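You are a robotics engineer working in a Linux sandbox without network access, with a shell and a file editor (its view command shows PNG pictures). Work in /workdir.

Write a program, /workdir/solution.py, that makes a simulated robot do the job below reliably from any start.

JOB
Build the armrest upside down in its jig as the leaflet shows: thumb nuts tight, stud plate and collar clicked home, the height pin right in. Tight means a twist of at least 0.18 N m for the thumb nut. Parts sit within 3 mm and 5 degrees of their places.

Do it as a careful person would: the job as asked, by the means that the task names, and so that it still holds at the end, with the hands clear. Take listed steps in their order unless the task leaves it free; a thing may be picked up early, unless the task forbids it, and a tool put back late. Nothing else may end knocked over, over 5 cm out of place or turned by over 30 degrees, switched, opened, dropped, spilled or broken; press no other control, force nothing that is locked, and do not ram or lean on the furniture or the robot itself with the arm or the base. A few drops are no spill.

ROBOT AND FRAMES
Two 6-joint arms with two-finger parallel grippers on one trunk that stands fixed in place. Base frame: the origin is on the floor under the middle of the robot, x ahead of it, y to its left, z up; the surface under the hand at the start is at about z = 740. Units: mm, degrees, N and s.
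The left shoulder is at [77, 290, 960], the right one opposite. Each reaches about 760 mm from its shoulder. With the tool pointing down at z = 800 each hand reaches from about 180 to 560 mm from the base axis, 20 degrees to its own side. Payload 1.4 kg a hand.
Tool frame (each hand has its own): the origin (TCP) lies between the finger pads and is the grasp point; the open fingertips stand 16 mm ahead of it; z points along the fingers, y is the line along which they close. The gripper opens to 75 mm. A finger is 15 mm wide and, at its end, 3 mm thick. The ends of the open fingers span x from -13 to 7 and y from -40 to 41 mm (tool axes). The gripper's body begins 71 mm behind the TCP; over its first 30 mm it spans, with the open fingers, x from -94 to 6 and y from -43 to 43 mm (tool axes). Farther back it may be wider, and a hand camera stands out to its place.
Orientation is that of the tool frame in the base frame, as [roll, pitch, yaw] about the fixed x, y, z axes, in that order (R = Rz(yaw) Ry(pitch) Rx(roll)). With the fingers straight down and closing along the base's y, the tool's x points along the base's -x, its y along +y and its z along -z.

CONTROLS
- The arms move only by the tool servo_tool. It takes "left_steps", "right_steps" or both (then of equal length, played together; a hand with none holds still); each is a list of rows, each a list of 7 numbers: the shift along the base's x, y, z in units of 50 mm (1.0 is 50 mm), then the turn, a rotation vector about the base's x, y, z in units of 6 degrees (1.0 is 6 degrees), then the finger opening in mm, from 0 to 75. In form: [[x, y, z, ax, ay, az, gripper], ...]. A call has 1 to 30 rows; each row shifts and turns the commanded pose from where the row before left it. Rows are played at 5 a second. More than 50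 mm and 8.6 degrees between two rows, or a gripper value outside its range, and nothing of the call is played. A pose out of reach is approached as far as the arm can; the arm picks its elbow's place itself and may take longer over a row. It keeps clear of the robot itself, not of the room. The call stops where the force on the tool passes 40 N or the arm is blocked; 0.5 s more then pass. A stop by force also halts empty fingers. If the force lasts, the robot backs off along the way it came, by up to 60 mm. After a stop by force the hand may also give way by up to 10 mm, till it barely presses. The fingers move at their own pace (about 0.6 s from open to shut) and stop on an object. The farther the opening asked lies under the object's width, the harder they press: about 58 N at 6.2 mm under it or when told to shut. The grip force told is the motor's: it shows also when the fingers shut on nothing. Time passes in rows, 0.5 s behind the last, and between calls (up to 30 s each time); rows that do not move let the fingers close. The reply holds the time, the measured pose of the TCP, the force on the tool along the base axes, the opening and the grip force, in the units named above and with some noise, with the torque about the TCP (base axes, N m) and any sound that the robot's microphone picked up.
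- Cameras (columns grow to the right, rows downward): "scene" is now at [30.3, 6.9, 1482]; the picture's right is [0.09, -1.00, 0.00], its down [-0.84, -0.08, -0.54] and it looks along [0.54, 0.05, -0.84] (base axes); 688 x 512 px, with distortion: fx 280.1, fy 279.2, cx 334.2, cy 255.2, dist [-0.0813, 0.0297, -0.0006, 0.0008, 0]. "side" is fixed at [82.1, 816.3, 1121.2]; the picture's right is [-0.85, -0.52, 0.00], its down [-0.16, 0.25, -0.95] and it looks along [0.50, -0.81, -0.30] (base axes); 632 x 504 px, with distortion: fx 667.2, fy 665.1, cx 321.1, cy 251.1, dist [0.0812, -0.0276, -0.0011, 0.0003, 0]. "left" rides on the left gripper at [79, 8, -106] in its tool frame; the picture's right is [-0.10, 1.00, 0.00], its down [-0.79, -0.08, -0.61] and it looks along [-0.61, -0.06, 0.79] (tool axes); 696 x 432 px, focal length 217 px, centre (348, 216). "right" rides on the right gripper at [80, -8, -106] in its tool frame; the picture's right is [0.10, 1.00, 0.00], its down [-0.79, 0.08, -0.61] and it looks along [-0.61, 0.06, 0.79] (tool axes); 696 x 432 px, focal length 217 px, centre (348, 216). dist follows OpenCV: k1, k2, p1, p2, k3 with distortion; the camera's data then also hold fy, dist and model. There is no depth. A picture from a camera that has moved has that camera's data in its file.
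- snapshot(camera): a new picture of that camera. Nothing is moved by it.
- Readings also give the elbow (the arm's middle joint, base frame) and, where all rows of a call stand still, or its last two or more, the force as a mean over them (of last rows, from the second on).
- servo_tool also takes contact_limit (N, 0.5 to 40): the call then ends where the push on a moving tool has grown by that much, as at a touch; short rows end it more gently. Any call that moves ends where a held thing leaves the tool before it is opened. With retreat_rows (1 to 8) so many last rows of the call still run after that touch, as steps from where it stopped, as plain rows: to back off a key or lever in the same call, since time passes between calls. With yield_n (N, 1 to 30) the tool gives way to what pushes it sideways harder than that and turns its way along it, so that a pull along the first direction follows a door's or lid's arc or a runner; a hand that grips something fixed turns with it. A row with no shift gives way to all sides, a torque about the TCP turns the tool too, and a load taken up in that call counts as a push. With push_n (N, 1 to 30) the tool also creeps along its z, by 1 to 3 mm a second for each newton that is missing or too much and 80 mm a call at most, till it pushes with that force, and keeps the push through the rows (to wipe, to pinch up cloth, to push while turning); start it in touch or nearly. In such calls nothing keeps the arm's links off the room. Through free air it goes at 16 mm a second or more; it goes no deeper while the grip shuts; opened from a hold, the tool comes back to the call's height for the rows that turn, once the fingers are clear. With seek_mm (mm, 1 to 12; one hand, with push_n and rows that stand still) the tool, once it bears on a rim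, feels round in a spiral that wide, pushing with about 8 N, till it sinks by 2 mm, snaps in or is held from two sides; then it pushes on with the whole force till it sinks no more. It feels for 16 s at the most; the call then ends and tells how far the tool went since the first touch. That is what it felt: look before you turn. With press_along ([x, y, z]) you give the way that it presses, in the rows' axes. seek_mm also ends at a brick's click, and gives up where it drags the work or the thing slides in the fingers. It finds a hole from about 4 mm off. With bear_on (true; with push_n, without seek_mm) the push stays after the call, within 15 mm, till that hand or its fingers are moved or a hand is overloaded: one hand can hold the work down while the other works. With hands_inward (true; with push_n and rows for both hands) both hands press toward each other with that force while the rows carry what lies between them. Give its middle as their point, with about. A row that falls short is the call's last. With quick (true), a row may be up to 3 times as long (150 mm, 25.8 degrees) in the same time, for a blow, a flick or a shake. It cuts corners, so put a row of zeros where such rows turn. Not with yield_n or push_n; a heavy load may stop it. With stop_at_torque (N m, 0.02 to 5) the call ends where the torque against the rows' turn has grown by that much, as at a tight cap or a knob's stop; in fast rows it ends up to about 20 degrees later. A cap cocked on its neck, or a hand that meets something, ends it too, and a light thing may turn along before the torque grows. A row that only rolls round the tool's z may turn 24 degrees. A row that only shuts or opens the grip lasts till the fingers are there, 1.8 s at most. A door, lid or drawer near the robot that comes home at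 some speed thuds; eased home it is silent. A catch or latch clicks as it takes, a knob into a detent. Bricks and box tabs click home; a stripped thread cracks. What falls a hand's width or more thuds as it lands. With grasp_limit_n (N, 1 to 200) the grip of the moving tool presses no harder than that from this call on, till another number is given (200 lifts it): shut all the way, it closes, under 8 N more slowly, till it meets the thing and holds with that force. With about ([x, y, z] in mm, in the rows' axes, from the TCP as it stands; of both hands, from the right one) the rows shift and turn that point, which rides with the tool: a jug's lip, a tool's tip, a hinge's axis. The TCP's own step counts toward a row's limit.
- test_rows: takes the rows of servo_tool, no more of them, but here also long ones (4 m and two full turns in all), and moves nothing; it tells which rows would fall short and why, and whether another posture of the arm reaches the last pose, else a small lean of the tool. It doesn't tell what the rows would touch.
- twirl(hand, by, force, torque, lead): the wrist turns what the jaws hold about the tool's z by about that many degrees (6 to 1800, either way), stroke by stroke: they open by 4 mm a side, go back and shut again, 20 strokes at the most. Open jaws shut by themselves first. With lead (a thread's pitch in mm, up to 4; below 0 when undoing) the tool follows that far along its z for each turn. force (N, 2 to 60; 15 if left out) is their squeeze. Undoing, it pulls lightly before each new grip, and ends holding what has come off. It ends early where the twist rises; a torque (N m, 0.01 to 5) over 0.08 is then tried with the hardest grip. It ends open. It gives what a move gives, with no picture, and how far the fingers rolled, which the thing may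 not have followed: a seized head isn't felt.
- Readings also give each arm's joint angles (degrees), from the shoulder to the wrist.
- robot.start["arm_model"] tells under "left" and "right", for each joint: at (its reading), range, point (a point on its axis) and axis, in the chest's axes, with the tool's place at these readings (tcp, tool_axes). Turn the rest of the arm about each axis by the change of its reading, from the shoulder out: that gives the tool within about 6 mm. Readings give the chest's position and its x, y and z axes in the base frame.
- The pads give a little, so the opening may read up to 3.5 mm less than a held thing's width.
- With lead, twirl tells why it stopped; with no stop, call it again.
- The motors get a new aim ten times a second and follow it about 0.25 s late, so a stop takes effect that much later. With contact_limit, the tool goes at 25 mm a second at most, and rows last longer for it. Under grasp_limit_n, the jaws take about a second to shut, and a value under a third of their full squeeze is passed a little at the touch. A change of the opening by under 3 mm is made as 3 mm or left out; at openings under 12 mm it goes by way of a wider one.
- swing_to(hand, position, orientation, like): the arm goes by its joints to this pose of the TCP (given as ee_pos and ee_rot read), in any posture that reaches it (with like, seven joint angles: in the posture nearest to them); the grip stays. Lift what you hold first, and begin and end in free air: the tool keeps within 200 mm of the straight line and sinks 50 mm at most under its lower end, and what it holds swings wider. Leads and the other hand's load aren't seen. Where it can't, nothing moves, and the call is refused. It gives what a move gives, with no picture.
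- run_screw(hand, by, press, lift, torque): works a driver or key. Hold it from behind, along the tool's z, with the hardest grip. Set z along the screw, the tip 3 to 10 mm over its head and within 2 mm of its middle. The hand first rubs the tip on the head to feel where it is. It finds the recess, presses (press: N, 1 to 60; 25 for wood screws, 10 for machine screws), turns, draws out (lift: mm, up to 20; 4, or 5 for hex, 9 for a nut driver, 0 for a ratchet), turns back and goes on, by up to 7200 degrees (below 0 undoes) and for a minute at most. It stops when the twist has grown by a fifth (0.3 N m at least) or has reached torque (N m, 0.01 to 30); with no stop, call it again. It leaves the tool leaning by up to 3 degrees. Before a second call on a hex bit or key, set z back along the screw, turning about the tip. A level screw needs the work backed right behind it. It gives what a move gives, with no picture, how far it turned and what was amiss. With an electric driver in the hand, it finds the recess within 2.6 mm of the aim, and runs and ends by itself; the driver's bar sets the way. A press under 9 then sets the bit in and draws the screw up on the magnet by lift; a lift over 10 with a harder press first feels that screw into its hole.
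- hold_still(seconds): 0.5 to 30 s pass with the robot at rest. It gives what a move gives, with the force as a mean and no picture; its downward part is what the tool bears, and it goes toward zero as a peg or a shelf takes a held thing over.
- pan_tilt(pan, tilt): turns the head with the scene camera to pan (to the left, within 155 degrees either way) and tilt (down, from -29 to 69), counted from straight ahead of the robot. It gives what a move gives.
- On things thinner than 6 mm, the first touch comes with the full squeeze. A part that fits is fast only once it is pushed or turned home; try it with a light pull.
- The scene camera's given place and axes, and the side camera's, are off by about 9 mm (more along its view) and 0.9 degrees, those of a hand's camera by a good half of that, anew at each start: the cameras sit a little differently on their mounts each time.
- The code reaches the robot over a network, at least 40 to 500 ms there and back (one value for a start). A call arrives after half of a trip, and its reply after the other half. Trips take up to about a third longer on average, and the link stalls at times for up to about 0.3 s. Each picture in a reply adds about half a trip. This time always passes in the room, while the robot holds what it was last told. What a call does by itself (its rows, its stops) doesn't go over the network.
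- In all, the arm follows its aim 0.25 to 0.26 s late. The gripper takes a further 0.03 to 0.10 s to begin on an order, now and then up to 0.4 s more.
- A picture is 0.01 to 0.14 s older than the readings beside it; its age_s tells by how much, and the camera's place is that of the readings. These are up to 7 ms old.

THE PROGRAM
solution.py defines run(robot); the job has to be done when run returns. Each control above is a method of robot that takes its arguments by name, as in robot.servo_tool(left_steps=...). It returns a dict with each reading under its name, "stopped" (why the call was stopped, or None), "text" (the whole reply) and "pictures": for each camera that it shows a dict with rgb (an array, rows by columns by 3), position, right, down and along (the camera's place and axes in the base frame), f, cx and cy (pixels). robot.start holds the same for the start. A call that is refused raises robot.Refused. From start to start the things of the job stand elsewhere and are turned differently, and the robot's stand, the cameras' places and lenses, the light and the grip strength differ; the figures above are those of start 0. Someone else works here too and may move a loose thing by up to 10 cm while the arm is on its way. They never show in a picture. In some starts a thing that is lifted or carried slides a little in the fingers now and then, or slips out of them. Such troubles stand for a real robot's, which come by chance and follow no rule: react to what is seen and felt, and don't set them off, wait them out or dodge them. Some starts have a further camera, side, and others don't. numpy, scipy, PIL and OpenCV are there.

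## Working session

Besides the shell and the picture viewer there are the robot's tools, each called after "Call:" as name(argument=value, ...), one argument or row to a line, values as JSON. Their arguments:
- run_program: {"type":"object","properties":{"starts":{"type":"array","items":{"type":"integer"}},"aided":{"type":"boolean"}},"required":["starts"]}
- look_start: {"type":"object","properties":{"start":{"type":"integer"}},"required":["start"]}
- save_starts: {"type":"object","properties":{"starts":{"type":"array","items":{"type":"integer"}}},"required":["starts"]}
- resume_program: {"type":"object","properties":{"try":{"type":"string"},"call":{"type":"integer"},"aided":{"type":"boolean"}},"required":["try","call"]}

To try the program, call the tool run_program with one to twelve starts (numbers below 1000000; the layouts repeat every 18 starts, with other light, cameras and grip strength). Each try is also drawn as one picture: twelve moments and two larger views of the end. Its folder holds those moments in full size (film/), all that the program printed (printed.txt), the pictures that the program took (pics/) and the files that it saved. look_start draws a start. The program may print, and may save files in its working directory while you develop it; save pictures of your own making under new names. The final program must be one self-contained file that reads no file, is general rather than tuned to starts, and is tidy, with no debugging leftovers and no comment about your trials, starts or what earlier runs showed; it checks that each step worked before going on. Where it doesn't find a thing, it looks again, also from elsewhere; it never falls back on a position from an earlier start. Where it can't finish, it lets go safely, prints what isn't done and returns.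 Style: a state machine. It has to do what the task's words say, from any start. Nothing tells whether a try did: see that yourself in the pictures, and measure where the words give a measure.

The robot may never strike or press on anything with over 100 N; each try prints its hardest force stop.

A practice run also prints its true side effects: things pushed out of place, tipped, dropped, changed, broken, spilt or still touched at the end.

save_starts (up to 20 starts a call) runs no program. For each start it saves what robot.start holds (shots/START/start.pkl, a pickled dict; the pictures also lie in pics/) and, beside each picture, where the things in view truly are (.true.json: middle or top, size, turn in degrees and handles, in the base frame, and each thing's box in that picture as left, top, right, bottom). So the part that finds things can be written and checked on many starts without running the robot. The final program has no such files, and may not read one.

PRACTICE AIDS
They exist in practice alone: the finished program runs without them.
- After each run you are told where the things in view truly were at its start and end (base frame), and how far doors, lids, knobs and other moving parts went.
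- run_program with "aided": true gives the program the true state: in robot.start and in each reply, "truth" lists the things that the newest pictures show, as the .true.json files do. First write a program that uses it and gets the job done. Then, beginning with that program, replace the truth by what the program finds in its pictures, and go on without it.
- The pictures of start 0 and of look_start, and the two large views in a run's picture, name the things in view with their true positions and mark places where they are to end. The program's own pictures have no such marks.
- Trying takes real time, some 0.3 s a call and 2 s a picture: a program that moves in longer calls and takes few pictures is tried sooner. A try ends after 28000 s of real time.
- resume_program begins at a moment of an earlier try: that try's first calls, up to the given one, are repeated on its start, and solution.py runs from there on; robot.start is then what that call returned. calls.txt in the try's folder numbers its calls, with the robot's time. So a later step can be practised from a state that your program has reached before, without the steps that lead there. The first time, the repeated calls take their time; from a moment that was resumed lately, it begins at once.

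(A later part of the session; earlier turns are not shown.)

```bash
cd /workdir && cat src/30_vision.py src/40_world.py
```

```text
# ---------------------------------------------------------------- pictures

def spread(mm, degrees):
    """Covariance of a pose from its standard deviations."""
    return np.diag(np.r_[np.broadcast_to(mm, 3), np.broadcast_to(degrees, 3)].astype(float) ** 2)


def upright_spread(pose, across, up, lean, yaw):
    """Covariance, in a pose's own axes, of deviations given along and about the bench's axes."""
    back = np.kron(np.eye(2), pose[:3, :3].T)
    return back @ spread((across, across, up), (lean, lean, yaw)) @ back.T


def slip_spread(hold, mm, degrees):
    """Covariance, in a held part's own axes, of its sliding and turning between the finger pads."""
    back = inv(shift(z=-6) @ hold)
    adjoint = np.kron(np.eye(2), back[:3, :3])
    adjoint[:3, 3:] = np.radians(np.cross(back[:3, 3], back[:3, :3].T).T)
    return adjoint @ spread((mm, 0.2 + 0.1 * mm, mm), (0.25 * degrees, degrees, 0.25 * degrees)) @ adjoint.T


def camera_pose(picture):
    """The camera's pose in the base frame as the picture gives it."""
    u, _, v = np.linalg.svd(np.c_[picture["right"], picture["down"], picture["along"]])
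    return frame(u @ v, picture["position"])


class Node:
    """An uncertain pose; its covariance is in its own axes."""

    def __init__(self, pose, cov=None):
        self.pose = pose
        self.cov = cov


def chain_pose(chain):
    pose = np.eye(4)
    for node in chain:
        pose = pose @ node.pose
    return pose


class Body:
    """A shape at the end of a chain of nodes."""

    def __init__(self, shape, chain, trust=1.0, blur=0.0):
        self.shape, self.chain = shape, chain
        self.trust = trust  # weight of its edges in a fit; 0 for something that is only in the way
        self.blur = blur  # mm by which it is taken larger when it hides other things

    @property
    def pose(self):
        return chain_pose(self.chain)


class View:
    """A picture, the chain of nodes to its camera, and the bodies that stood in it."""

    def __init__(self, picture, chain, bodies=()):
        self.chain, self.bodies = chain, list(bodies)
        self.focal = np.array([picture["f"], picture.get("fy", picture["f"])], float)
        self.middle = np.array([picture["cx"], picture["cy"]], float) - 0.5
        self.rgb = np.asarray(picture["rgb"])[..., :3]
        self.size = np.array(self.rgb.shape[1::-1])
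        if "dist" in picture:
            lens = np.array([[self.focal[0], 0, self.middle[0]], [0, self.focal[1], self.middle[1]], [0, 0, 1]])
            maps = cv2.initUndistortRectifyMap(lens, np.array(picture["dist"], float), None, lens,
                                               tuple(self.size), cv2.CV_32FC1)
            self.rgb = cv2.remap(self.rgb, *maps, cv2.INTER_CUBIC, borderMode=cv2.BORDER_REPLICATE)
        self.smooth = cv2.GaussianBlur(self.rgb.astype(np.float32), (0, 0), 0.6)

    @property
    def pose(self):
        return chain_pose(self.chain)

    def without(self, parts):
        """The same picture with some parts only in the way."""
        view, doubtful = copy.copy(self), [part.body for part in parts]
        view.bodies = [Body(body.shape, body.chain, 0, 1) if body in doubtful else body for body in self.bodies]
        return view

    def pixels(self, seen):
        """Pixels of points given in the camera's axes."""
        return seen[..., :2] / np.maximum(seen[..., 2:], 1.0) * self.focal + self.middle

    def project(self, points):
        return self.pixels(carry(inv(self.pose), points))

    def inside(self, pixels, margin=3):
        return np.all((pixels > margin) & (pixels < self.size - 1 - margin), -1)

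    def on_plane(self, pixels, height):
        """Where the rays through pixels meet a level plane."""
        pose = self.pose
        rays = np.c_[(np.atleast_2d(pixels) - self.middle) / self.focal, np.ones(len(np.atleast_2d(pixels)))]
        rays = rays @ pose[:3, :3].T
        return pose[:3, 3] + rays * ((height - pose[2, 3]) / np.minimum(rays[:, 2], -1e-3))[:, None]

    def hidden(self, points, skip=None):
        """Which points (world frame) the bodies hide."""
        eye = self.pose[:3, 3]
        hidden = np.zeros(len(points), bool)
        for body in self.bodies:
            if body is not skip and not hidden.all():
                back = inv(body.pose)
                todo = np.flatnonzero(~hidden)
                hidden[todo] = body.shape.hides(carry(back, points[todo]), carry(back, [eye])[0], body.blur - 0.2)
        return hidden

    def outline(self, body, spacing=3.0):
        """Numbers and weights of the body's edge samples that show in this picture."""
        shape, local = body.shape, inv(self.pose) @ body.pose
        eye = inv(local)[:3, 3]
        index = shape.facing(eye)
        seen = carry(local, shape.points[index])
        pixels = self.pixels(seen)
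        tip = self.pixels(seen + shape.tangent[index] @ local[:3, :3].T * shape.length[index, None])
        drawn = np.linalg.norm(tip - pixels, axis=1) * ((seen[:, 2] > 20) & self.inside(pixels))
        total = np.floor(np.cumsum(np.minimum(drawn, spacing)) / spacing)
        keep = np.diff(total, prepend=0) > 0
        index, weight = index[keep], np.maximum(drawn[keep], spacing)
        keep = ~shape.hides(shape.points[index], eye)
        index, weight = index[keep], weight[keep]
        keep = ~self.hidden(carry(body.pose, shape.points[index]), skip=body)
        return index[keep], np.minimum(weight[keep], 6.0)

    def contrast(self, pixels, normals, reach):
        """Strength of the edges met along each normal, at whole pixels from -reach to reach."""
        steps = np.arange(-reach - 0.5, reach + 1)
        line = pixels[:, None] + steps[:, None] * normals[:, None]
        across = np.c_[-normals[:, 1], normals[:, 0]][:, None]
        colour = sum(cv2.remap(self.smooth, (line + k * across).astype(np.float32), None, cv2.INTER_LINEAR,
                               borderMode=cv2.BORDER_REPLICATE) for k in (-1.3, 0, 1.3)) / 3
        change = np.diff(colour, axis=1)
        grey = change.mean(2, keepdims=True)
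        slope = np.sqrt(grey[..., 0] ** 2 + 2.0 * np.mean((change - grey) ** 2, 2))
        level = colour.mean(2)
        level = np.minimum.reduce([np.roll(level, k, 1) for k in (-2, -1, 0, 1)])[:, :-1]
        return slope, 1.0 + 0.02 * level


class Match:
    """The edges found near one body's outline in one picture."""

    def __init__(self, view, body, reach, spacing=3.0):
        self.view, self.body, self.reach = view, body, reach
        self.index, self.weight = view.outline(body, spacing)
        if not len(self.index):
            return
        local = inv(view.pose) @ body.pose
        seen = carry(local, body.shape.points[self.index])
        self.pixels = view.pixels(seen)
        scale = view.focal[0] / np.linalg.norm(seen, axis=1)
        self.worth = self.weight * body.trust / (np.maximum(25, 30 * scale) * (0.42 ** 2 + (0.2 * scale) ** 2))
        along = unit(view.pixels(seen + 0.1 * body.shape.tangent[self.index] @ local[:3, :3].T) - self.pixels)
        self.normals = np.c_[along[:, 1], -along[:, 0]]
        slope, noise = view.contrast(self.pixels, self.normals, reach + 1)
        before, here, after = slope[:, :-2], slope[:, 1:-1], slope[:, 2:]
        peak = (here >= before) & (here > after)
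        self.place = np.arange(-reach, reach + 1) + peak * 0.5 * (before - after) / np.minimum(before - 2 * here + after, -1e-6)
        ratio = (here / noise[:, 1:-1]) ** 2
        self.strength = peak * ratio / (ratio + 2.0) * np.minimum(1, 0.5 + here / (cv2.dilate(here, np.ones((1, 7))) + 1e-6)) ** 2

    def linear(self):
        """Offsets of the outline along the normals since matching, and their derivatives by node."""
        view, body = self.view, self.body
        back = inv(view.pose)
        seen = carry(back @ body.pose, body.shape.points[self.index])
        offset = np.sum((view.pixels(seen) - self.pixels) * self.normals, 1)
        scaled = self.normals * view.focal / seen[:, 2:]
        self.push = np.c_[scaled, -np.sum(scaled * seen[:, :2], 1) / seen[:, 2]]
        slopes = {}
        for chain, other, sign in ((body.chain, view.chain, 1), (view.chain, body.chain, -1)):
            pose = back
            for node in chain:
                pose = pose @ node.pose
                if node not in other:
                    moment = np.radians(np.cross(seen - pose[:3, 3], self.push))
                    slopes[node] = sign * np.c_[self.push @ pose[:3, :3], moment @ pose[:3, :3]]
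        return offset, slopes

    def nearest(self, offset, width):
        """For each sample the miss to the likeliest edge, and how much that edge counts."""
        miss = self.place - offset[:, None]
        vote = self.strength * np.exp(-0.5 * (miss / width) ** 2)
        best = vote.argmax(1)[:, None]
        return np.take_along_axis(miss, best, 1)[:, 0], np.take_along_axis(vote, best, 1)[:, 0]

    def field(self, width):
        """The best vote at every whole offset, less what any offset would get."""
        grid = np.arange(-self.reach, self.reach + 1)
        vote = self.strength.copy()
        for k in range(1, int(2.5 * width) + 1):
            faded = self.strength * np.exp(-0.5 * (k / width) ** 2)
            vote[:, k:] = np.maximum(vote[:, k:], faded[:, :-k])
            vote[:, :-k] = np.maximum(vote[:, :-k], faded[:, k:])
        return (vote - vote.mean(1, keepdims=True)) * (np.abs(grid) < self.reach)


class Fit:
    """Adjusts some nodes until the outlines of the bodies lie on the edges in the pictures."""

    def __init__(self, views, nodes):
        self.views, self.nodes = views, list(nodes)
        self.prior = [node.pose.copy() for node in self.nodes]
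        self.prior_cov = np.zeros((6 * len(self.nodes),) * 2)
        for k, node in enumerate(self.nodes):
            self.prior_cov[6 * k:6 * k + 6, 6 * k:6 * k + 6] = node.cov
        self.prior_info = np.linalg.inv(self.prior_cov)
        self.cov = self.prior_cov

    def matches(self, reach, spacing=3.0):
        free = set(self.nodes)
        found = [Match(view, body, reach, spacing) for view in self.views for body in view.bodies
                 if body.trust and free & (set(view.chain) ^ set(body.chain))]
        return [match for match in found if len(match.index)]

    def jacobian(self, match):
        offset, slopes = match.linear()
        return offset, np.hstack([slopes.get(node, np.zeros((len(offset), 6))) for node in self.nodes])

    def strain(self):
        return np.concatenate([to_twist(inv(prior) @ node.pose) for prior, node in zip(self.prior, self.nodes)])

    def apply(self, step):
        for node, twist in zip(self.nodes, step.reshape(-1, 6)):
            node.pose = node.pose @ from_twist(twist)

    def capture(self, reach, tries=1500):
        """Random search within the priors, for outlines that may be many pixels off."""
        matches = self.matches(reach, spacing=8.0)
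        if not matches:
            return
        slopes = np.vstack([self.jacobian(match)[1] for match in matches]).astype(np.float32)
        weight = np.concatenate([match.weight * match.body.trust for match in matches]).astype(np.float32)
        first = np.arange(len(weight)) * (2 * reach + 1) + reach
        dice, strain = np.random.default_rng(0), self.strain()
        root = np.linalg.cholesky(self.prior_cov)
        cloud = dice.standard_normal((tries, len(root))) @ root.T * dice.uniform(0.3, 1.3, (tries, 1))
        for width in np.geomspace(max(reach / 7, 1.5), 1.2, 6):
            field = np.vstack([match.field(width) for match in matches]).astype(np.float32).ravel()
            offsets = np.clip(np.rint(cloud.astype(np.float32) @ slopes.T), -reach, reach).astype(np.int32)
            total = cloud + strain
            score = field[first + offsets] @ weight - 4 * np.sum(total @ self.prior_info * total, 1)
            best = cloud[np.argsort(-score)[:tries // 30]]
            pick = dice.integers(len(best), size=(3, tries // 2))
            cloud = np.vstack([best, best[pick[0] // 3] + dice.uniform(0.1, 0.7, (tries // 2, 1)) * (best[pick[1]] - best[pick[2]])])
        self.apply(best[0])

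    def settle(self, rounds=((5, (2.5, 1.8, 1.3)), (3, (1.2, 0.9, 0.8)))):
        """Gauss-Newton steps; each round looks for the edges anew within its reach."""
        for reach, widths in rounds:
            matches = self.matches(reach)
            for width in widths:
                info = self.prior_info.copy()
                pull = -self.prior_info @ self.strain()
                for match in matches:
                    offset, slopes = self.jacobian(match)
                    miss, vote = match.nearest(offset, width)
                    weight = vote * match.worth
                    info += slopes.T @ (weight[:, None] * slopes)
                    pull += slopes.T @ (weight * miss)
                self.cov = np.linalg.inv(info)
                self.apply(self.cov @ pull)
        return self

    def cov_of(self, node):
        k = 6 * self.nodes.index(node)
        return self.cov[k:k + 6, k:k + 6]


def support(views, body):
    """Pixels of the body's outline that show in the views, and the share of them that lies on edges."""
    shown = found = 0.0
    for view in views:
        match = Match(view, body, 3)
        if len(match.index):
            shown += match.weight.sum()
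            found += match.weight @ match.nearest(np.zeros(len(match.index)), 0.8)[1]
    return shown, found / max(shown, 1.0)
# ---------------------------------------------------------------- what is known of the bench

class Probe:
    """Something that rides with the tool, ready to be tested against other bodies."""

    def __init__(self, points, height):
        self.points, self.height = points, height
        self.middle = (points.min(0) + points.max(0)) / 2
        self.radius = np.linalg.norm(points - self.middle, axis=1).max()

    @classmethod
    def of_hand(cls, side, gap):
        return cls(hand_points(side, gap), lambda points, limit: hand_height(side, gap, points, limit))

    @classmethod
    def of_shape(cls, shape, pose=np.eye(4)):
        return cls(carry(pose, shape.cloud), lambda points, limit: shape.height(carry(inv(pose), points), limit))

    def clearance(self, poses, bodies, limit=20.0):
        """The least distance to the bodies at each pose, up to a limit."""
        least = np.full(len(poses), float(limit))
        for body in bodies:
            shape, local = body.shape, inv(body.pose) @ poses
            middles = carry(local, [self.middle])[:, 0]
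            near = np.flatnonzero(shape.height(middles, self.radius + limit) < self.radius + limit)
            for first in range(0, len(near), 48):
                some = near[first:first + 48]
                least[some] = np.minimum(least[some], shape.height(carry(local[some], self.points), limit).min(1))
                reach = np.linalg.norm(shape.cloud - middles[some, None], axis=2) < self.radius + limit
                cloud = shape.cloud[reach.any(0)]
                if len(cloud):
                    least[some] = np.minimum(least[some], self.height(carry(inv(local[some]), cloud), limit).min(1))
        return least


class Part:
    """One loose part; it has a body while it is known where it lies."""

    def __init__(self, kind):
        self.kind = kind
        self.body = None
        self.seated = False

    @property
    def node(self):
        return self.body.chain[-1]

    @property
    def pose(self):
        return self.body.pose

    @property
    def middle(self):
        return carry(self.pose, [self.kind.shape.centre])[0]

    def put(self, pose, cov):
        self.body = Body(self.kind.shape, [Node(pose, cov)])


class World:
    """The bench with all that stands on it, in the bench frame."""

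    def __init__(self, base, leaflet):
        self.base = base
        self.bench = Body(BENCH, [])
        self.rests = Body(RESTS, [], trust=0, blur=1)
        self.room = Body(ROOM, [])
        self.stand = Body(STAND, [Node(base)], trust=0, blur=8)
        self.leaflet = Body(LEAFLET, [Node(leaflet)], trust=0, blur=3)
        self.unknown = [Body(Shape([box((-600, 400), (-600, 600), (0, 115))], step=2000), [])]
        self.parts = [Part(kind) for kind in KINDS]

    def lying(self, but=()):
        return [part for part in self.parts if part.body and part not in but]

    def in_sight(self):
        return [self.bench, self.rests, self.leaflet, self.stand] + [part.body for part in self.lying()]

    def obstacles(self, but=()):
        return ([self.room, self.bench, self.rests, self.leaflet, self.stand] + self.unknown
                + [part.body for part in self.lying(but)])


def log_colour(rgb):
    return np.log(np.asarray(rgb, np.float32) + 4)


def find_bench(picture):
    """The world with the robot's base and the leaflet in their places, from a scene picture."""
    camera = Node(camera_pose(picture), spread(9, 1))
    view, cell, half = View(picture, [camera]), 8.0, 60
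    ground = grid(np.arange(-500, 1500, cell), np.arange(-1200, 1200, cell), TABLE_HEIGHT + BOARD).reshape(250, 300, 3)
    colour = log_colour(view.smooth)
    warmth = cv2.remap(colour[..., 0] - colour[..., 2], view.project(ground).astype(np.float32), None,
                       cv2.INTER_LINEAR, borderMode=cv2.BORDER_REPLICATE)
    warmth = np.clip(warmth, *np.percentile(warmth, (5, 99))).astype(np.float32)
    patch = grid(*2 * [np.arange(-half, half + 1) * cell], BOARD / 2).reshape(2 * half + 1, 2 * half + 1, 3)
    best = []
    for yaw in np.arange(-90, 91, 3.0):
        height = BENCH.height(patch @ rot(Z, yaw), 60)
        wood, around = height <= 0, (height > 4) & (height < 50)
        template = wood / wood.sum() - around / around.sum()
        score = cv2.matchTemplate(warmth, template.astype(np.float32), cv2.TM_CCORR)
        middles = ground[half:-half, half:-half]
        score -= np.maximum(np.linalg.norm(middles[..., :2], axis=2) - 650, 0) * 1e-3
        i, j = np.unravel_index(score.argmax(), score.shape)
        best.append((score[i, j], yaw, *middles[i, j, :2]))
    _, yaw, x, y = max(best)
    bench = Node(frame(rot(Z, yaw), (x, y, TABLE_HEIGHT)), spread((8, 8, 0.01), (0.01, 0.01, 2)))
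    view.bodies = [Body(BENCH, [bench])]
    fit = Fit([view], [camera, bench])
    fit.capture(8)
    fit.settle()
    if support([view], view.bodies[0])[1] < 0.3:
        return None
    places = grid(np.arange(130, 281, 8), np.arange(-180, 181, 6), np.arange(-12, 13, 3))
    poses = bench.pose @ frame(rot(Z, places[:, 2]), places * [1, 1, 0])
    leaflet = Node(poses[Evidence(view).score(LEAFLET, poses, 0).argmax()], spread((8, 8, 0.1), (0.05, 0.05, 2)))
    view.bodies = [Body(LEAFLET, [leaflet])]
    Fit([view], [leaflet]).settle()
    return World(inv(bench.pose), inv(bench.pose) @ leaflet.pose)
```

```bash
cd /workdir && cat src/50_arm.py src/60_survey.py
```

```text
# ---------------------------------------------------------------- one arm with its camera

class Trouble(Exception):
    """Something went otherwise than planned; the step is to be looked at anew."""


class Calibration:
    """Learns from pictures of the bench how the true pose of a tool differs from its reading."""

    SWAYS = [(30.0, np.inf, 1.2, 0.25), (8.0, 4.0, 0.5, 0.12)]  # reach in joint degrees and in pictures, mm, degrees
    JITTER = spread(0.2, 0.05)
    PLAY = np.array([0.14, 0.05, 0.03, 0.03, 0.02, 0.02])

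    def __init__(self, side):
        self.side = side
        self.joints, self.rows, self.misses, self.noises, self.times = [], [], [], [], []
        self.weights = np.zeros(self.features(np.zeros(6), np.zeros(6)).shape[1])
        self.count = 0

    def features(self, joints, slack):
        """Twists of the tool for one standard deviation of each cause: the stand, zero points, flex, play, mount."""
        pose, slopes = tool_pose(self.side, joints), joint_slopes(self.side, joints)
        back = np.swapaxes(pose[..., :3, :3], -1, -2)
        axes = np.broadcast_to(np.eye(3), back.shape)
        load = np.einsum("...k,...kj->...j", pose[..., 2, :3], slopes[..., :3, :]) / [9, 8, 6, 4, 3, 3]
        return np.concatenate([
            np.concatenate([back, 0 * back], -2) * [9, 9, 3],
            twist_of_turns(pose, np.array([500, 0, TABLE_HEIGHT]), axes) * [0.2, 0.2, 1.0],
            slopes * [0.6, 1.3, 1.3, 2.3, 1.5, 2.5],
            slopes * load[..., None, :] * 0.8,
            slopes * slack[..., None, :] * 0.05,
            np.broadcast_to(np.sqrt(spread(1.0, 0.35)), slopes.shape)], -1)

    def sway(self, joints, time):
        """Covariance of the unexplained rest with that of each sample (..., samples, 6)."""
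        far = np.sum(((joints[..., None, :] - np.array(self.joints)) * [1, 1, 1, 0.7, 0.7, 0.4]) ** 2, -1)
        age = np.abs(np.asarray(time)[..., None] - np.array(self.times))
        return sum(np.exp(-0.5 * far / reach ** 2 - age / memory)[..., None] * np.diag(spread(mm, degrees))
                   for reach, memory, mm, degrees in self.SWAYS)

    def play(self, joints, slack):
        return (joint_slopes(self.side, joints) @ (slack * self.PLAY)[..., None])[..., 0]

    def learn(self, joints, slack, miss, noise):
        samples = self.joints, self.rows, self.misses, self.noises, self.times
        new = joints, self.features(joints, slack), miss - self.play(joints, slack), noise + self.JITTER, self.count
        for kept, value in zip(samples, new):
            kept.append(value)
            if len(kept) > 70:
                del kept[12]
        self.count += 1
        n, rows = len(self.joints), np.vstack(self.rows)
        cov = np.einsum("ijk,kl->ikjl", self.sway(np.array(self.joints), self.times), np.eye(6))
        cov[np.arange(n), :, np.arange(n)] += self.noises
        self.info = np.linalg.inv(cov.reshape(6 * n, 6 * n) + rows @ rows.T)
        self.pulls = (self.info @ np.concatenate(self.misses)).reshape(n, 6)
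        self.weights = rows.T @ self.pulls.ravel()

    def miss(self, joints, slack):
        """The twist from the read pose to the true one."""
        miss = self.features(joints, slack) @ self.weights + self.play(joints, slack)
        return miss + np.sum(self.sway(joints, self.count - 0.5) * self.pulls, -2) if self.joints else miss

    def doubt(self, joints, slack):
        row = self.features(joints, slack)
        cov = row @ row.T + self.JITTER + sum(spread(mm, degrees) for _, _, mm, degrees in self.SWAYS)
        if self.joints:
            shared = row @ np.vstack(self.rows).T + np.hstack([np.diag(s) for s in self.sway(joints, self.count - 0.5)])
            cov = cov - shared @ self.info @ shared.T
        return cov


def steps_between(poses):
    """Shifts and turns (base axes) that lead from each pose to the next."""
    turns = Rotation.from_matrix(poses[1:, :3, :3] @ np.swapaxes(poses[:-1, :3, :3], 1, 2))
    return np.c_[np.diff(poses[:, :3, 3], axis=0), turns.as_rotvec(degrees=True)]


def straight(start, end, shares):
    """Poses along the straight way between two poses."""
    return start @ from_twist(np.asarray(shares)[:, None] * to_twist(inv(start) @ end))


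def eased(count):
    """Shares of a way for so many rows, with a gentle start and end."""
    weights = np.minimum(np.minimum(np.arange(1, count + 1), np.arange(count, 0, -1)), 2.5)
    return np.r_[0, np.cumsum(weights)] / weights.sum()


class Arm:
    """Moves one arm to true poses in the bench frame, and looks with its camera."""

    HOME = {"left": np.array([25, -5, 112, 73, 0, 0.0]), "right": np.array([-5, -15, 115, 73, 0, 0.0])}
    MARGIN = 11.0

    def __init__(self, robot, side):
        self.robot, self.side = robot, side
        self.world = self.other = None
        self.calibration = Calibration(side)
        self.dice = np.random.default_rng(1)
        self.mount = self.given_mount = None
        self.held = self.hold = self.view = None
        self.order = 75.0
        self.slack, self.joints = np.zeros(6), joints_of(side, robot.start)
        self.note(robot.start)

    # ------------------------------------------------ readings

    def note(self, reply):
        self.reply = reply
        self.gap = reply[self.side + "_finger_gap"]
        self.note_pose(pose_of(self.side, reply))

    def note_pose(self, read):
        self.read = read
        self.note_joints(solve_joints(self.side, read)[0])

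    def note_joints(self, joints):
        """The links lag behind the motors by the play of the gears."""
        self.slack = np.clip(self.slack - (joints - self.joints) / 0.15, -1, 1)
        self.joints = joints

    @property
    def pose(self):
        return self.world.base @ self.read @ from_twist(self.calibration.miss(self.joints, self.slack))

    def pose_at(self, joints):
        return self.world.base @ tool_pose(self.side, joints) @ from_twist(self.calibration.miss(joints, 0 * joints))

    def aim(self, poses):
        """The readings at which the tool is truly at these poses, their joints, and the room to the limits."""
        wanted = inv(self.world.base) @ poses
        joints, room = solve_joints(self.side, wanted)
        for _ in range(2):
            read = wanted @ inv(from_twist(self.calibration.miss(joints, 0 * joints)))
            joints, room = solve_joints(self.side, read)
        return read, joints, room

    def roughly(self, poses):
        """The readings for many poses, with only the arm's usual miss allowed for."""
        usual = np.array([-SIDES[self.side] * 10, 45, 70, 50, 0, 0.0])
        read = tool_pose(self.side, usual)
        return along(read[:3, :3] @ self.calibration.miss(usual, 0 * usual)[:3], -1, inv(self.world.base) @ poses)

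    def reaches(self, poses):
        """Joints and room for many poses; those far out of reach are not worked out exactly."""
        joints, room = solve_joints(self.side, inv(self.world.base) @ poses)
        close = np.flatnonzero(room > -22)
        for first in range(0, len(close), 1000):
            some = close[first:first + 1000]
            _, joints[some], room[some] = self.aim(poses[some])
        return joints, room

    # ------------------------------------------------ room to move

    def balls(self, joints):
        centres, radii = link_balls(self.side, joints)
        hand = carry(tool_pose(self.side, joints), [(-44, 0, -110), (-40, 0, -55), (-5, 0, -10), (80, 0, -115)])
        return carry(self.world.base, np.concatenate([centres, hand], -2)), np.r_[radii, 55, 70, 50, 35]

    def link_room(self, joints, limit=20.0, alone=False):
        """How far the links keep from the bench and the other arm, and the hand from its own arm."""
        centres, radii = self.balls(joints)
        room = np.full(len(joints), float(limit))
        for body in self.world.obstacles(but=[self.held]):
            height = body.shape.height(carry(inv(body.pose), centres[:, 2:-4]), 70 + limit) - radii[2:-4]
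            room = np.minimum(room, height.min(1))
        others, other_radii = self.other.balls(self.HOME[self.other.side] if alone else self.other.joints)
        between = np.linalg.norm(centres[:, :, None] - others, axis=3) - radii[:, None] - other_radii
        own = np.linalg.norm(centres[:, -4:, None] - centres[:, None, :8], axis=3) - radii[-4:, None] - radii[:8]
        return np.minimum(room, np.minimum(between.min((1, 2)) - 10, own.min((1, 2))))

    def free_room(self, joints, limit=20.0):
        """How far arm, hand and load keep from everything at these joints."""
        poses, bodies = self.pose_at(joints), self.world.obstacles(but=[self.held])
        room = np.minimum(self.link_room(joints, limit),
                          Probe.of_hand(self.side, self.gap).clearance(poses, bodies, limit))
        if self.held:
            load = Probe.of_shape(self.held.kind.shape, self.hold.pose)
            centres, radii = self.balls(joints)
            own = load.height(carry(inv(poses), centres[:, :11]), 70 + limit) - radii[:11]
            room = np.minimum(room, np.minimum(load.clearance(poses, bodies, limit), own.min(1)))
        return room

    def sweep(self, start, end):
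        """About how many millimetres the hand and its load move between two sets of joints."""
        return np.linalg.norm((end - start) * [8, 8, 7, 4.5, 3.5, 2.5], axis=-1)

    def route(self, goal):
        """Joints through which the arm gets to a goal without coming near anything."""
        start = self.joints
        ends = np.minimum(self.free_room(np.array([start, goal])), self.MARGIN) - 0.5

        def free(a, b):
            joints = np.linspace(a, b, int(self.sweep(a, b) / 12) + 2)
            need = np.minimum(ends[0] + 0.08 * self.sweep(start, joints), ends[1] + 0.08 * self.sweep(goal, joints))
            need = np.minimum(need, self.MARGIN)
            return all((self.free_room(joints[k::3], self.MARGIN) >= need[k::3]).all() for k in range(min(3, len(joints))))

        if free(start, goal):
            return [goal]
        trees = [[start]], [[goal]]
        for attempt in range(40):
            vias = start + self.dice.uniform(0, 1, (12, 1)) * (goal - start) + [0, -8, 0, 4, 0, 0]
            vias += self.dice.normal(size=(12, 6)) * [5, 8, 10, 10, 10, 15] * (0.6 + attempt / 12)
            vias = np.clip(vias, JOINT_RANGE[:, 0] + [6, 6, 25, 6, 15, 6], JOINT_RANGE[:, 1] - [6, 6, 15, 6, 15, 6])
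            vias = vias[self.free_room(vias) > self.MARGIN + 3]
            for via in sorted(vias, key=lambda via: self.sweep(start, via) + self.sweep(via, goal))[:4]:
                joined = []
                for tree in trees:
                    nearest = min(tree, key=lambda way: self.sweep(way[-1], via))
                    way = next((way + [via] for way in (tree[0], nearest)[:len(tree)] if free(way[-1], via)), None)
                    if way:
                        tree.append(way)
                        joined.append(way)
                if len(joined) == 2:
                    return joined[0][1:] + joined[1][-2::-1]
        raise Trouble(f"the {self.side} arm finds no free way")

    # ------------------------------------------------ moves

    def play(self, steps, **options):
        """Plays shifts and turns (base axes, mm and degrees); tells why they were stopped, if they were."""
        rows = np.c_[np.asarray(steps, float) / [50, 50, 50, 6, 6, 6], np.full(len(steps), self.order)].tolist()
        for first in range(0, len(rows), 30):
            self.note(self.robot.servo_tool(**{self.side + "_steps": rows[first:first + 30]}, **options))
            if self.reply["stopped"]:
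                break
        return self.reply["stopped"]

    def swing(self, way):
        """Moves through some sets of joints."""
        corners = np.array([self.joints] + list(way))
        lengths = np.r_[0, np.cumsum(self.sweep(corners[:-1], corners[1:]) + 1e-6)]
        most = np.array([36, 8.0] if self.held is None else [28, 7.0])
        for count in range(1, 400):
            joints = np.array([np.interp(eased(count) * lengths[-1], lengths, column) for column in corners.T]).T
            steps = steps_between(tool_pose(self.side, joints))
            if (np.linalg.norm(steps.reshape(-1, 2, 3), axis=2) < most).all():
                break
        slack = self.slack
        stopped = self.play(steps)
        if stopped:
            raise Trouble(f"the {self.side} arm was stopped on its way: {stopped}")
        reached = self.joints
        self.slack, self.joints = slack, joints[0]
        for passed in joints[1:]:
            self.note_joints(passed)
        self.joints = reached
        if apart(self.read, tool_pose(self.side, corners[-1]))[0] > 25:
            raise Trouble(f"the {self.side} arm fell short")

    def travel(self, goal):
        self.swing(self.route(goal))

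    def go_home(self):
        if self.sweep(self.joints, self.HOME[self.side]) > 40:
            self.travel(self.HOME[self.side])

    def line(self, pose, pace=15.0, gain=1.0, **options):
        """Moves straight to a true pose, by at most so many millimetres a row."""
        wanted = inv(self.world.base) @ pose
        joints = self.joints
        slack = self.slack
        for _ in range(3):
            read = wanted @ inv(from_twist(self.calibration.miss(joints, slack)))
            joints = solve_joints(self.side, read)[0]
            slack = np.clip(self.slack - (joints - self.joints) / 0.15, -1, 1)
        distance, angle = apart(self.read, read)
        count = int(max(distance / pace, angle / min(pace / 2, 6))) + 1
        return self.play(steps_between(straight(self.read, read, gain * eased(count + (count > 2)))), **options)

    def arrive(self, pose, within=1.5, tries=4, pace=15.0):
        """Moves straight to a pose and makes up for what friction and sag hold back."""
        for attempt in range(tries):
            distance, angle = apart(self.pose, pose)
            if max(distance, 1.5 * angle) < within:
                break
            stopped = self.line(pose, pace, gain=1.0 if distance > 3 else 0.75)
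            if stopped:
                raise Trouble(f"the {self.side} hand was stopped: {stopped}")

    def grip(self, opening, **options):
        self.order = float(np.clip(opening, 0, 75))
        self.play(np.zeros((1, 6)), **options)

    # ------------------------------------------------ the camera

    def snapshot(self):
        return self.robot.snapshot(camera=self.side)["pictures"][self.side]

    def hand_bodies(self, tool, trust=0.0):
        return ([Body(FINGERS[sign], [tool, Node(shift(y=sign * self.gap / 2))], trust, 0.9 * (trust == 0)) for sign in (1, -1)]
                + [Body(PALM_SHAPE, [tool], 0, 1)])

    def find_mount(self):
        """Finds from the fingers' outlines where the camera truly sits on the hand."""
        tool, views = Node(np.eye(4)), []
        mount = Node(None, spread(4.5, 0.3))
        for opening in (30, 75):
            self.grip(opening)
            self.play(np.zeros((2, 6)))
            picture = self.snapshot()
            views.append(View(picture, [tool, mount], self.hand_bodies(tool, trust=1.0)))
        mount.pose = self.given_mount = inv(self.read) @ camera_pose(picture)
        fit = Fit(views, [mount])
        fit.capture(30)
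        fit.capture(8)
        fit.settle()
        self.mount = Node(mount.pose)
        self.lens = views[0]
        return min(support([view], finger)[1] for view in views for finger in view.bodies[:2]) > 0.4

    def look(self, loose=(), pressed=False):
        """Takes a picture, places the hand and the loose parts by it, and returns it if the bench fits."""
        picture = self.snapshot()
        self.note_pose(camera_pose(picture) @ inv(self.given_mount))
        start, doubt = self.pose, self.calibration.doubt(self.joints, self.slack) + pressed * spread(2, 0.5)
        tool = Node(start)
        bodies = [body for body in self.world.in_sight() if not self.held or body is not self.held.body]
        view = View(picture, [tool, self.mount], bodies + self.hand_bodies(tool) + self.other.as_seen())
        if self.held:
            self.held.body = Body(self.held.kind.shape, [tool, self.hold], trust=0, blur=1)
            view.bodies.append(self.held.body)
        nodes = [part.node for part in loose]
        before = [node.pose for node in nodes]
        for widen in (1.5, 5.0):
            tool.pose, tool.cov = start, doubt * widen ** 2
            for node, pose in zip(nodes, before):
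                node.pose = pose
            fit = Fit([view], [tool] + nodes)
            Fit([view.without(loose)], [tool]).capture(int(np.clip(3.5 * np.sqrt(np.trace(tool.cov)), 6, 44)))
            for node in nodes:
                if np.trace(node.cov) > 1.5:
                    Fit([view], [node]).capture(int(np.clip(2.5 * np.sqrt(np.trace(node.cov)), 6, 30)))
            fit.settle()
            counts = np.array([support([view], body) for body in view.bodies if body.trust])
            view.quality = counts[:, 0] @ counts[:, 1] / max(counts[:, 0].sum(), 1)
            if view.quality > 0.42 and counts[:, 0].sum() > 400:
                break
        else:
            for node, pose in zip(nodes, before):
                node.pose = pose
            tool.pose, view.quality = start, 0
        self.view = view
        if not view.quality:
            return None
        for node in nodes:
            node.cov = fit.cov_of(node) + upright_spread(node.pose, 0.2, 0.02, 0.02, 0.2)
        tool.cov = fit.cov_of(tool)
        if not pressed:
            self.calibration.learn(self.joints, self.slack, to_twist(inv(self.world.base @ self.read) @ tool.pose), tool.cov)
        return view

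    def hold_seen(self, start, mm, degrees):
        """Where the last picture shows the held part, searched from a pose; with the share of edges that fit."""
        view, node = copy.copy(self.view), Node(start, slip_spread(start, mm, degrees))
        body = Body(self.held.kind.shape, [view.chain[0], node])
        view.bodies = [other for other in view.bodies if other is not self.held.body] + [body]
        fit = Fit([view], [node])
        if mm > 1.5:
            fit.capture(int(min(4 * mm, 36)))
        fit.settle()
        return node.pose, support([view], body)[1]

    def as_seen(self):
        """The hand as a thing in the way of the other camera."""
        return [Body(BODY_ROOM[self.side], [Node(self.pose)], 0, 25)]

    def shows(self, cameras, points):
        """How well cameras (n) would show points (m): pixels a millimetre, 0 behind the hand or outside."""
        mask = np.ones(self.lens.size[::-1], np.uint8)
        for body in self.hand_bodies(Node(np.eye(4))) + ([Body(self.held.kind.shape, [self.hold])] if self.held else []):
            for solid in body.shape.solids:
                corners = self.lens.pixels(carry(inv(self.mount.pose) @ body.pose, solid.points))
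                cv2.fillConvexPoly(mask, cv2.convexHull(np.clip(corners, -3000, 3000).astype(np.int32)), 0)
        mask = cv2.erode(mask, np.ones((17, 17)), borderValue=0)
        seen = carry(inv(cameras), points)
        pixels = np.clip(self.lens.pixels(seen), 0, self.lens.size - 1).astype(int)
        return mask[pixels[..., 1], pixels[..., 0]] * (seen[..., 2] > 30) * self.lens.focal[0] / np.linalg.norm(seen, axis=-1)

    def viewpoints(self, targets, distances, count=5000):
        """Random free joints from which the camera looks down on one of the targets, with the camera's poses."""
        uniform = self.dice.uniform
        ray = unit(np.c_[uniform(-0.7, 0.7, count), uniform(-0.7, -0.15, count), np.ones(count)])
        across = unit(np.cross(Y, ray))
        sight = rot(Z, uniform(0, 360, count)) @ rot(Y, 180 - np.degrees(np.arccos(uniform(0.5, 1, count))))
        turn = sight @ rot(Z, uniform(0, 360, count)) @ np.stack([across, np.cross(ray, across), ray], 1)
        cameras = frame(turn, targets[self.dice.integers(len(targets), size=count)] - sight[..., 2] * uniform(*distances, (count, 1)))
        joints, room = self.reaches(cameras @ inv(self.mount.pose))
        easy = (room > 7) & (np.abs(joints[:, 4]) < 70) & (joints[:, 2] < 155) & (joints[:, 3] > -55)
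        easy = np.flatnonzero(easy)[:700]
        easy = easy[self.free_room(joints[easy], self.MARGIN + 6) > self.MARGIN + 5]
        return joints[easy], cameras[easy]

    def visit_best(self, joints, worth):
        """Goes to the worthiest of some viewpoints that it finds a way to; tells whether there was one."""
        for k in np.argsort(-worth)[:min(5, np.sum(worth > 0))]:
            try:
                self.travel(joints[k])
                return True
            except Trouble:
                continue
        return False
# ---------------------------------------------------------------- looking over the bench

def open_ground(world):
    """Spots on the table where a loose part may lie."""
    spots = grid(np.arange(-280, 231, 30), np.arange(-510, 421, 30), 15)
    return spots[world.leaflet.shape.height(carry(inv(world.leaflet.pose), spots)) > 5]


def survey(arms, spots, wanted=2.2, most=18, distances=(200, 330)):
    """Pictures that show every spot from several sides."""
    views, seen, need = [], [], np.full(len(spots), wanted)
    for _ in range(most):
        offers = []
        for arm in arms:
            joints, cameras = arm.viewpoints(spots[need > 0.3], distances, 4000)
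            sights = unit(cameras[:, None, :3, 3] - spots)
            gain = np.clip((arm.shows(cameras, spots) - 0.45) / 0.45, 0, 1) * np.clip(sights[..., 2] / 0.6, 0, 1)
            for earlier, amount in seen:
                gain *= 1 - amount * np.clip(1 - angle_between(sights, earlier) / 35, 0, 1)
            worth = np.minimum(gain, need) @ (0.4 + need / wanted) * (1 - arm.sweep(arm.joints, joints) / 6000)
            offers.append((worth.max(initial=0), arm, joints, worth))
        best, arm, joints, worth = max(offers, key=lambda offer: offer[0])
        if best < 0.02 * len(spots):
            break
        if arm.other.sweep(arm.other.joints, arm.HOME[arm.other.side]) > 40 and arm.other.pose[1, 3] * SIDES[arm.side] > -150:
            arm.other.go_home()
        view = arm.look() if arm.visit_best(joints, worth) else None
        if view:
            sights = unit(view.pose[:3, 3] - spots)
            gain = np.clip((arm.shows(view.pose[None], spots)[0] - 0.45) / 0.45, 0, 1) * np.clip(sights[:, 2] / 0.6, 0, 1)
            amount = gain.copy()
            for earlier, share in seen:
                gain *= 1 - share * np.clip(1 - angle_between(sights, earlier) / 35, 0, 1)
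            need = np.maximum(need - gain, 0)
            seen.append((sights, amount))
            views.append(view)
            if need.max() <= 0.3:
                break
    return views
```

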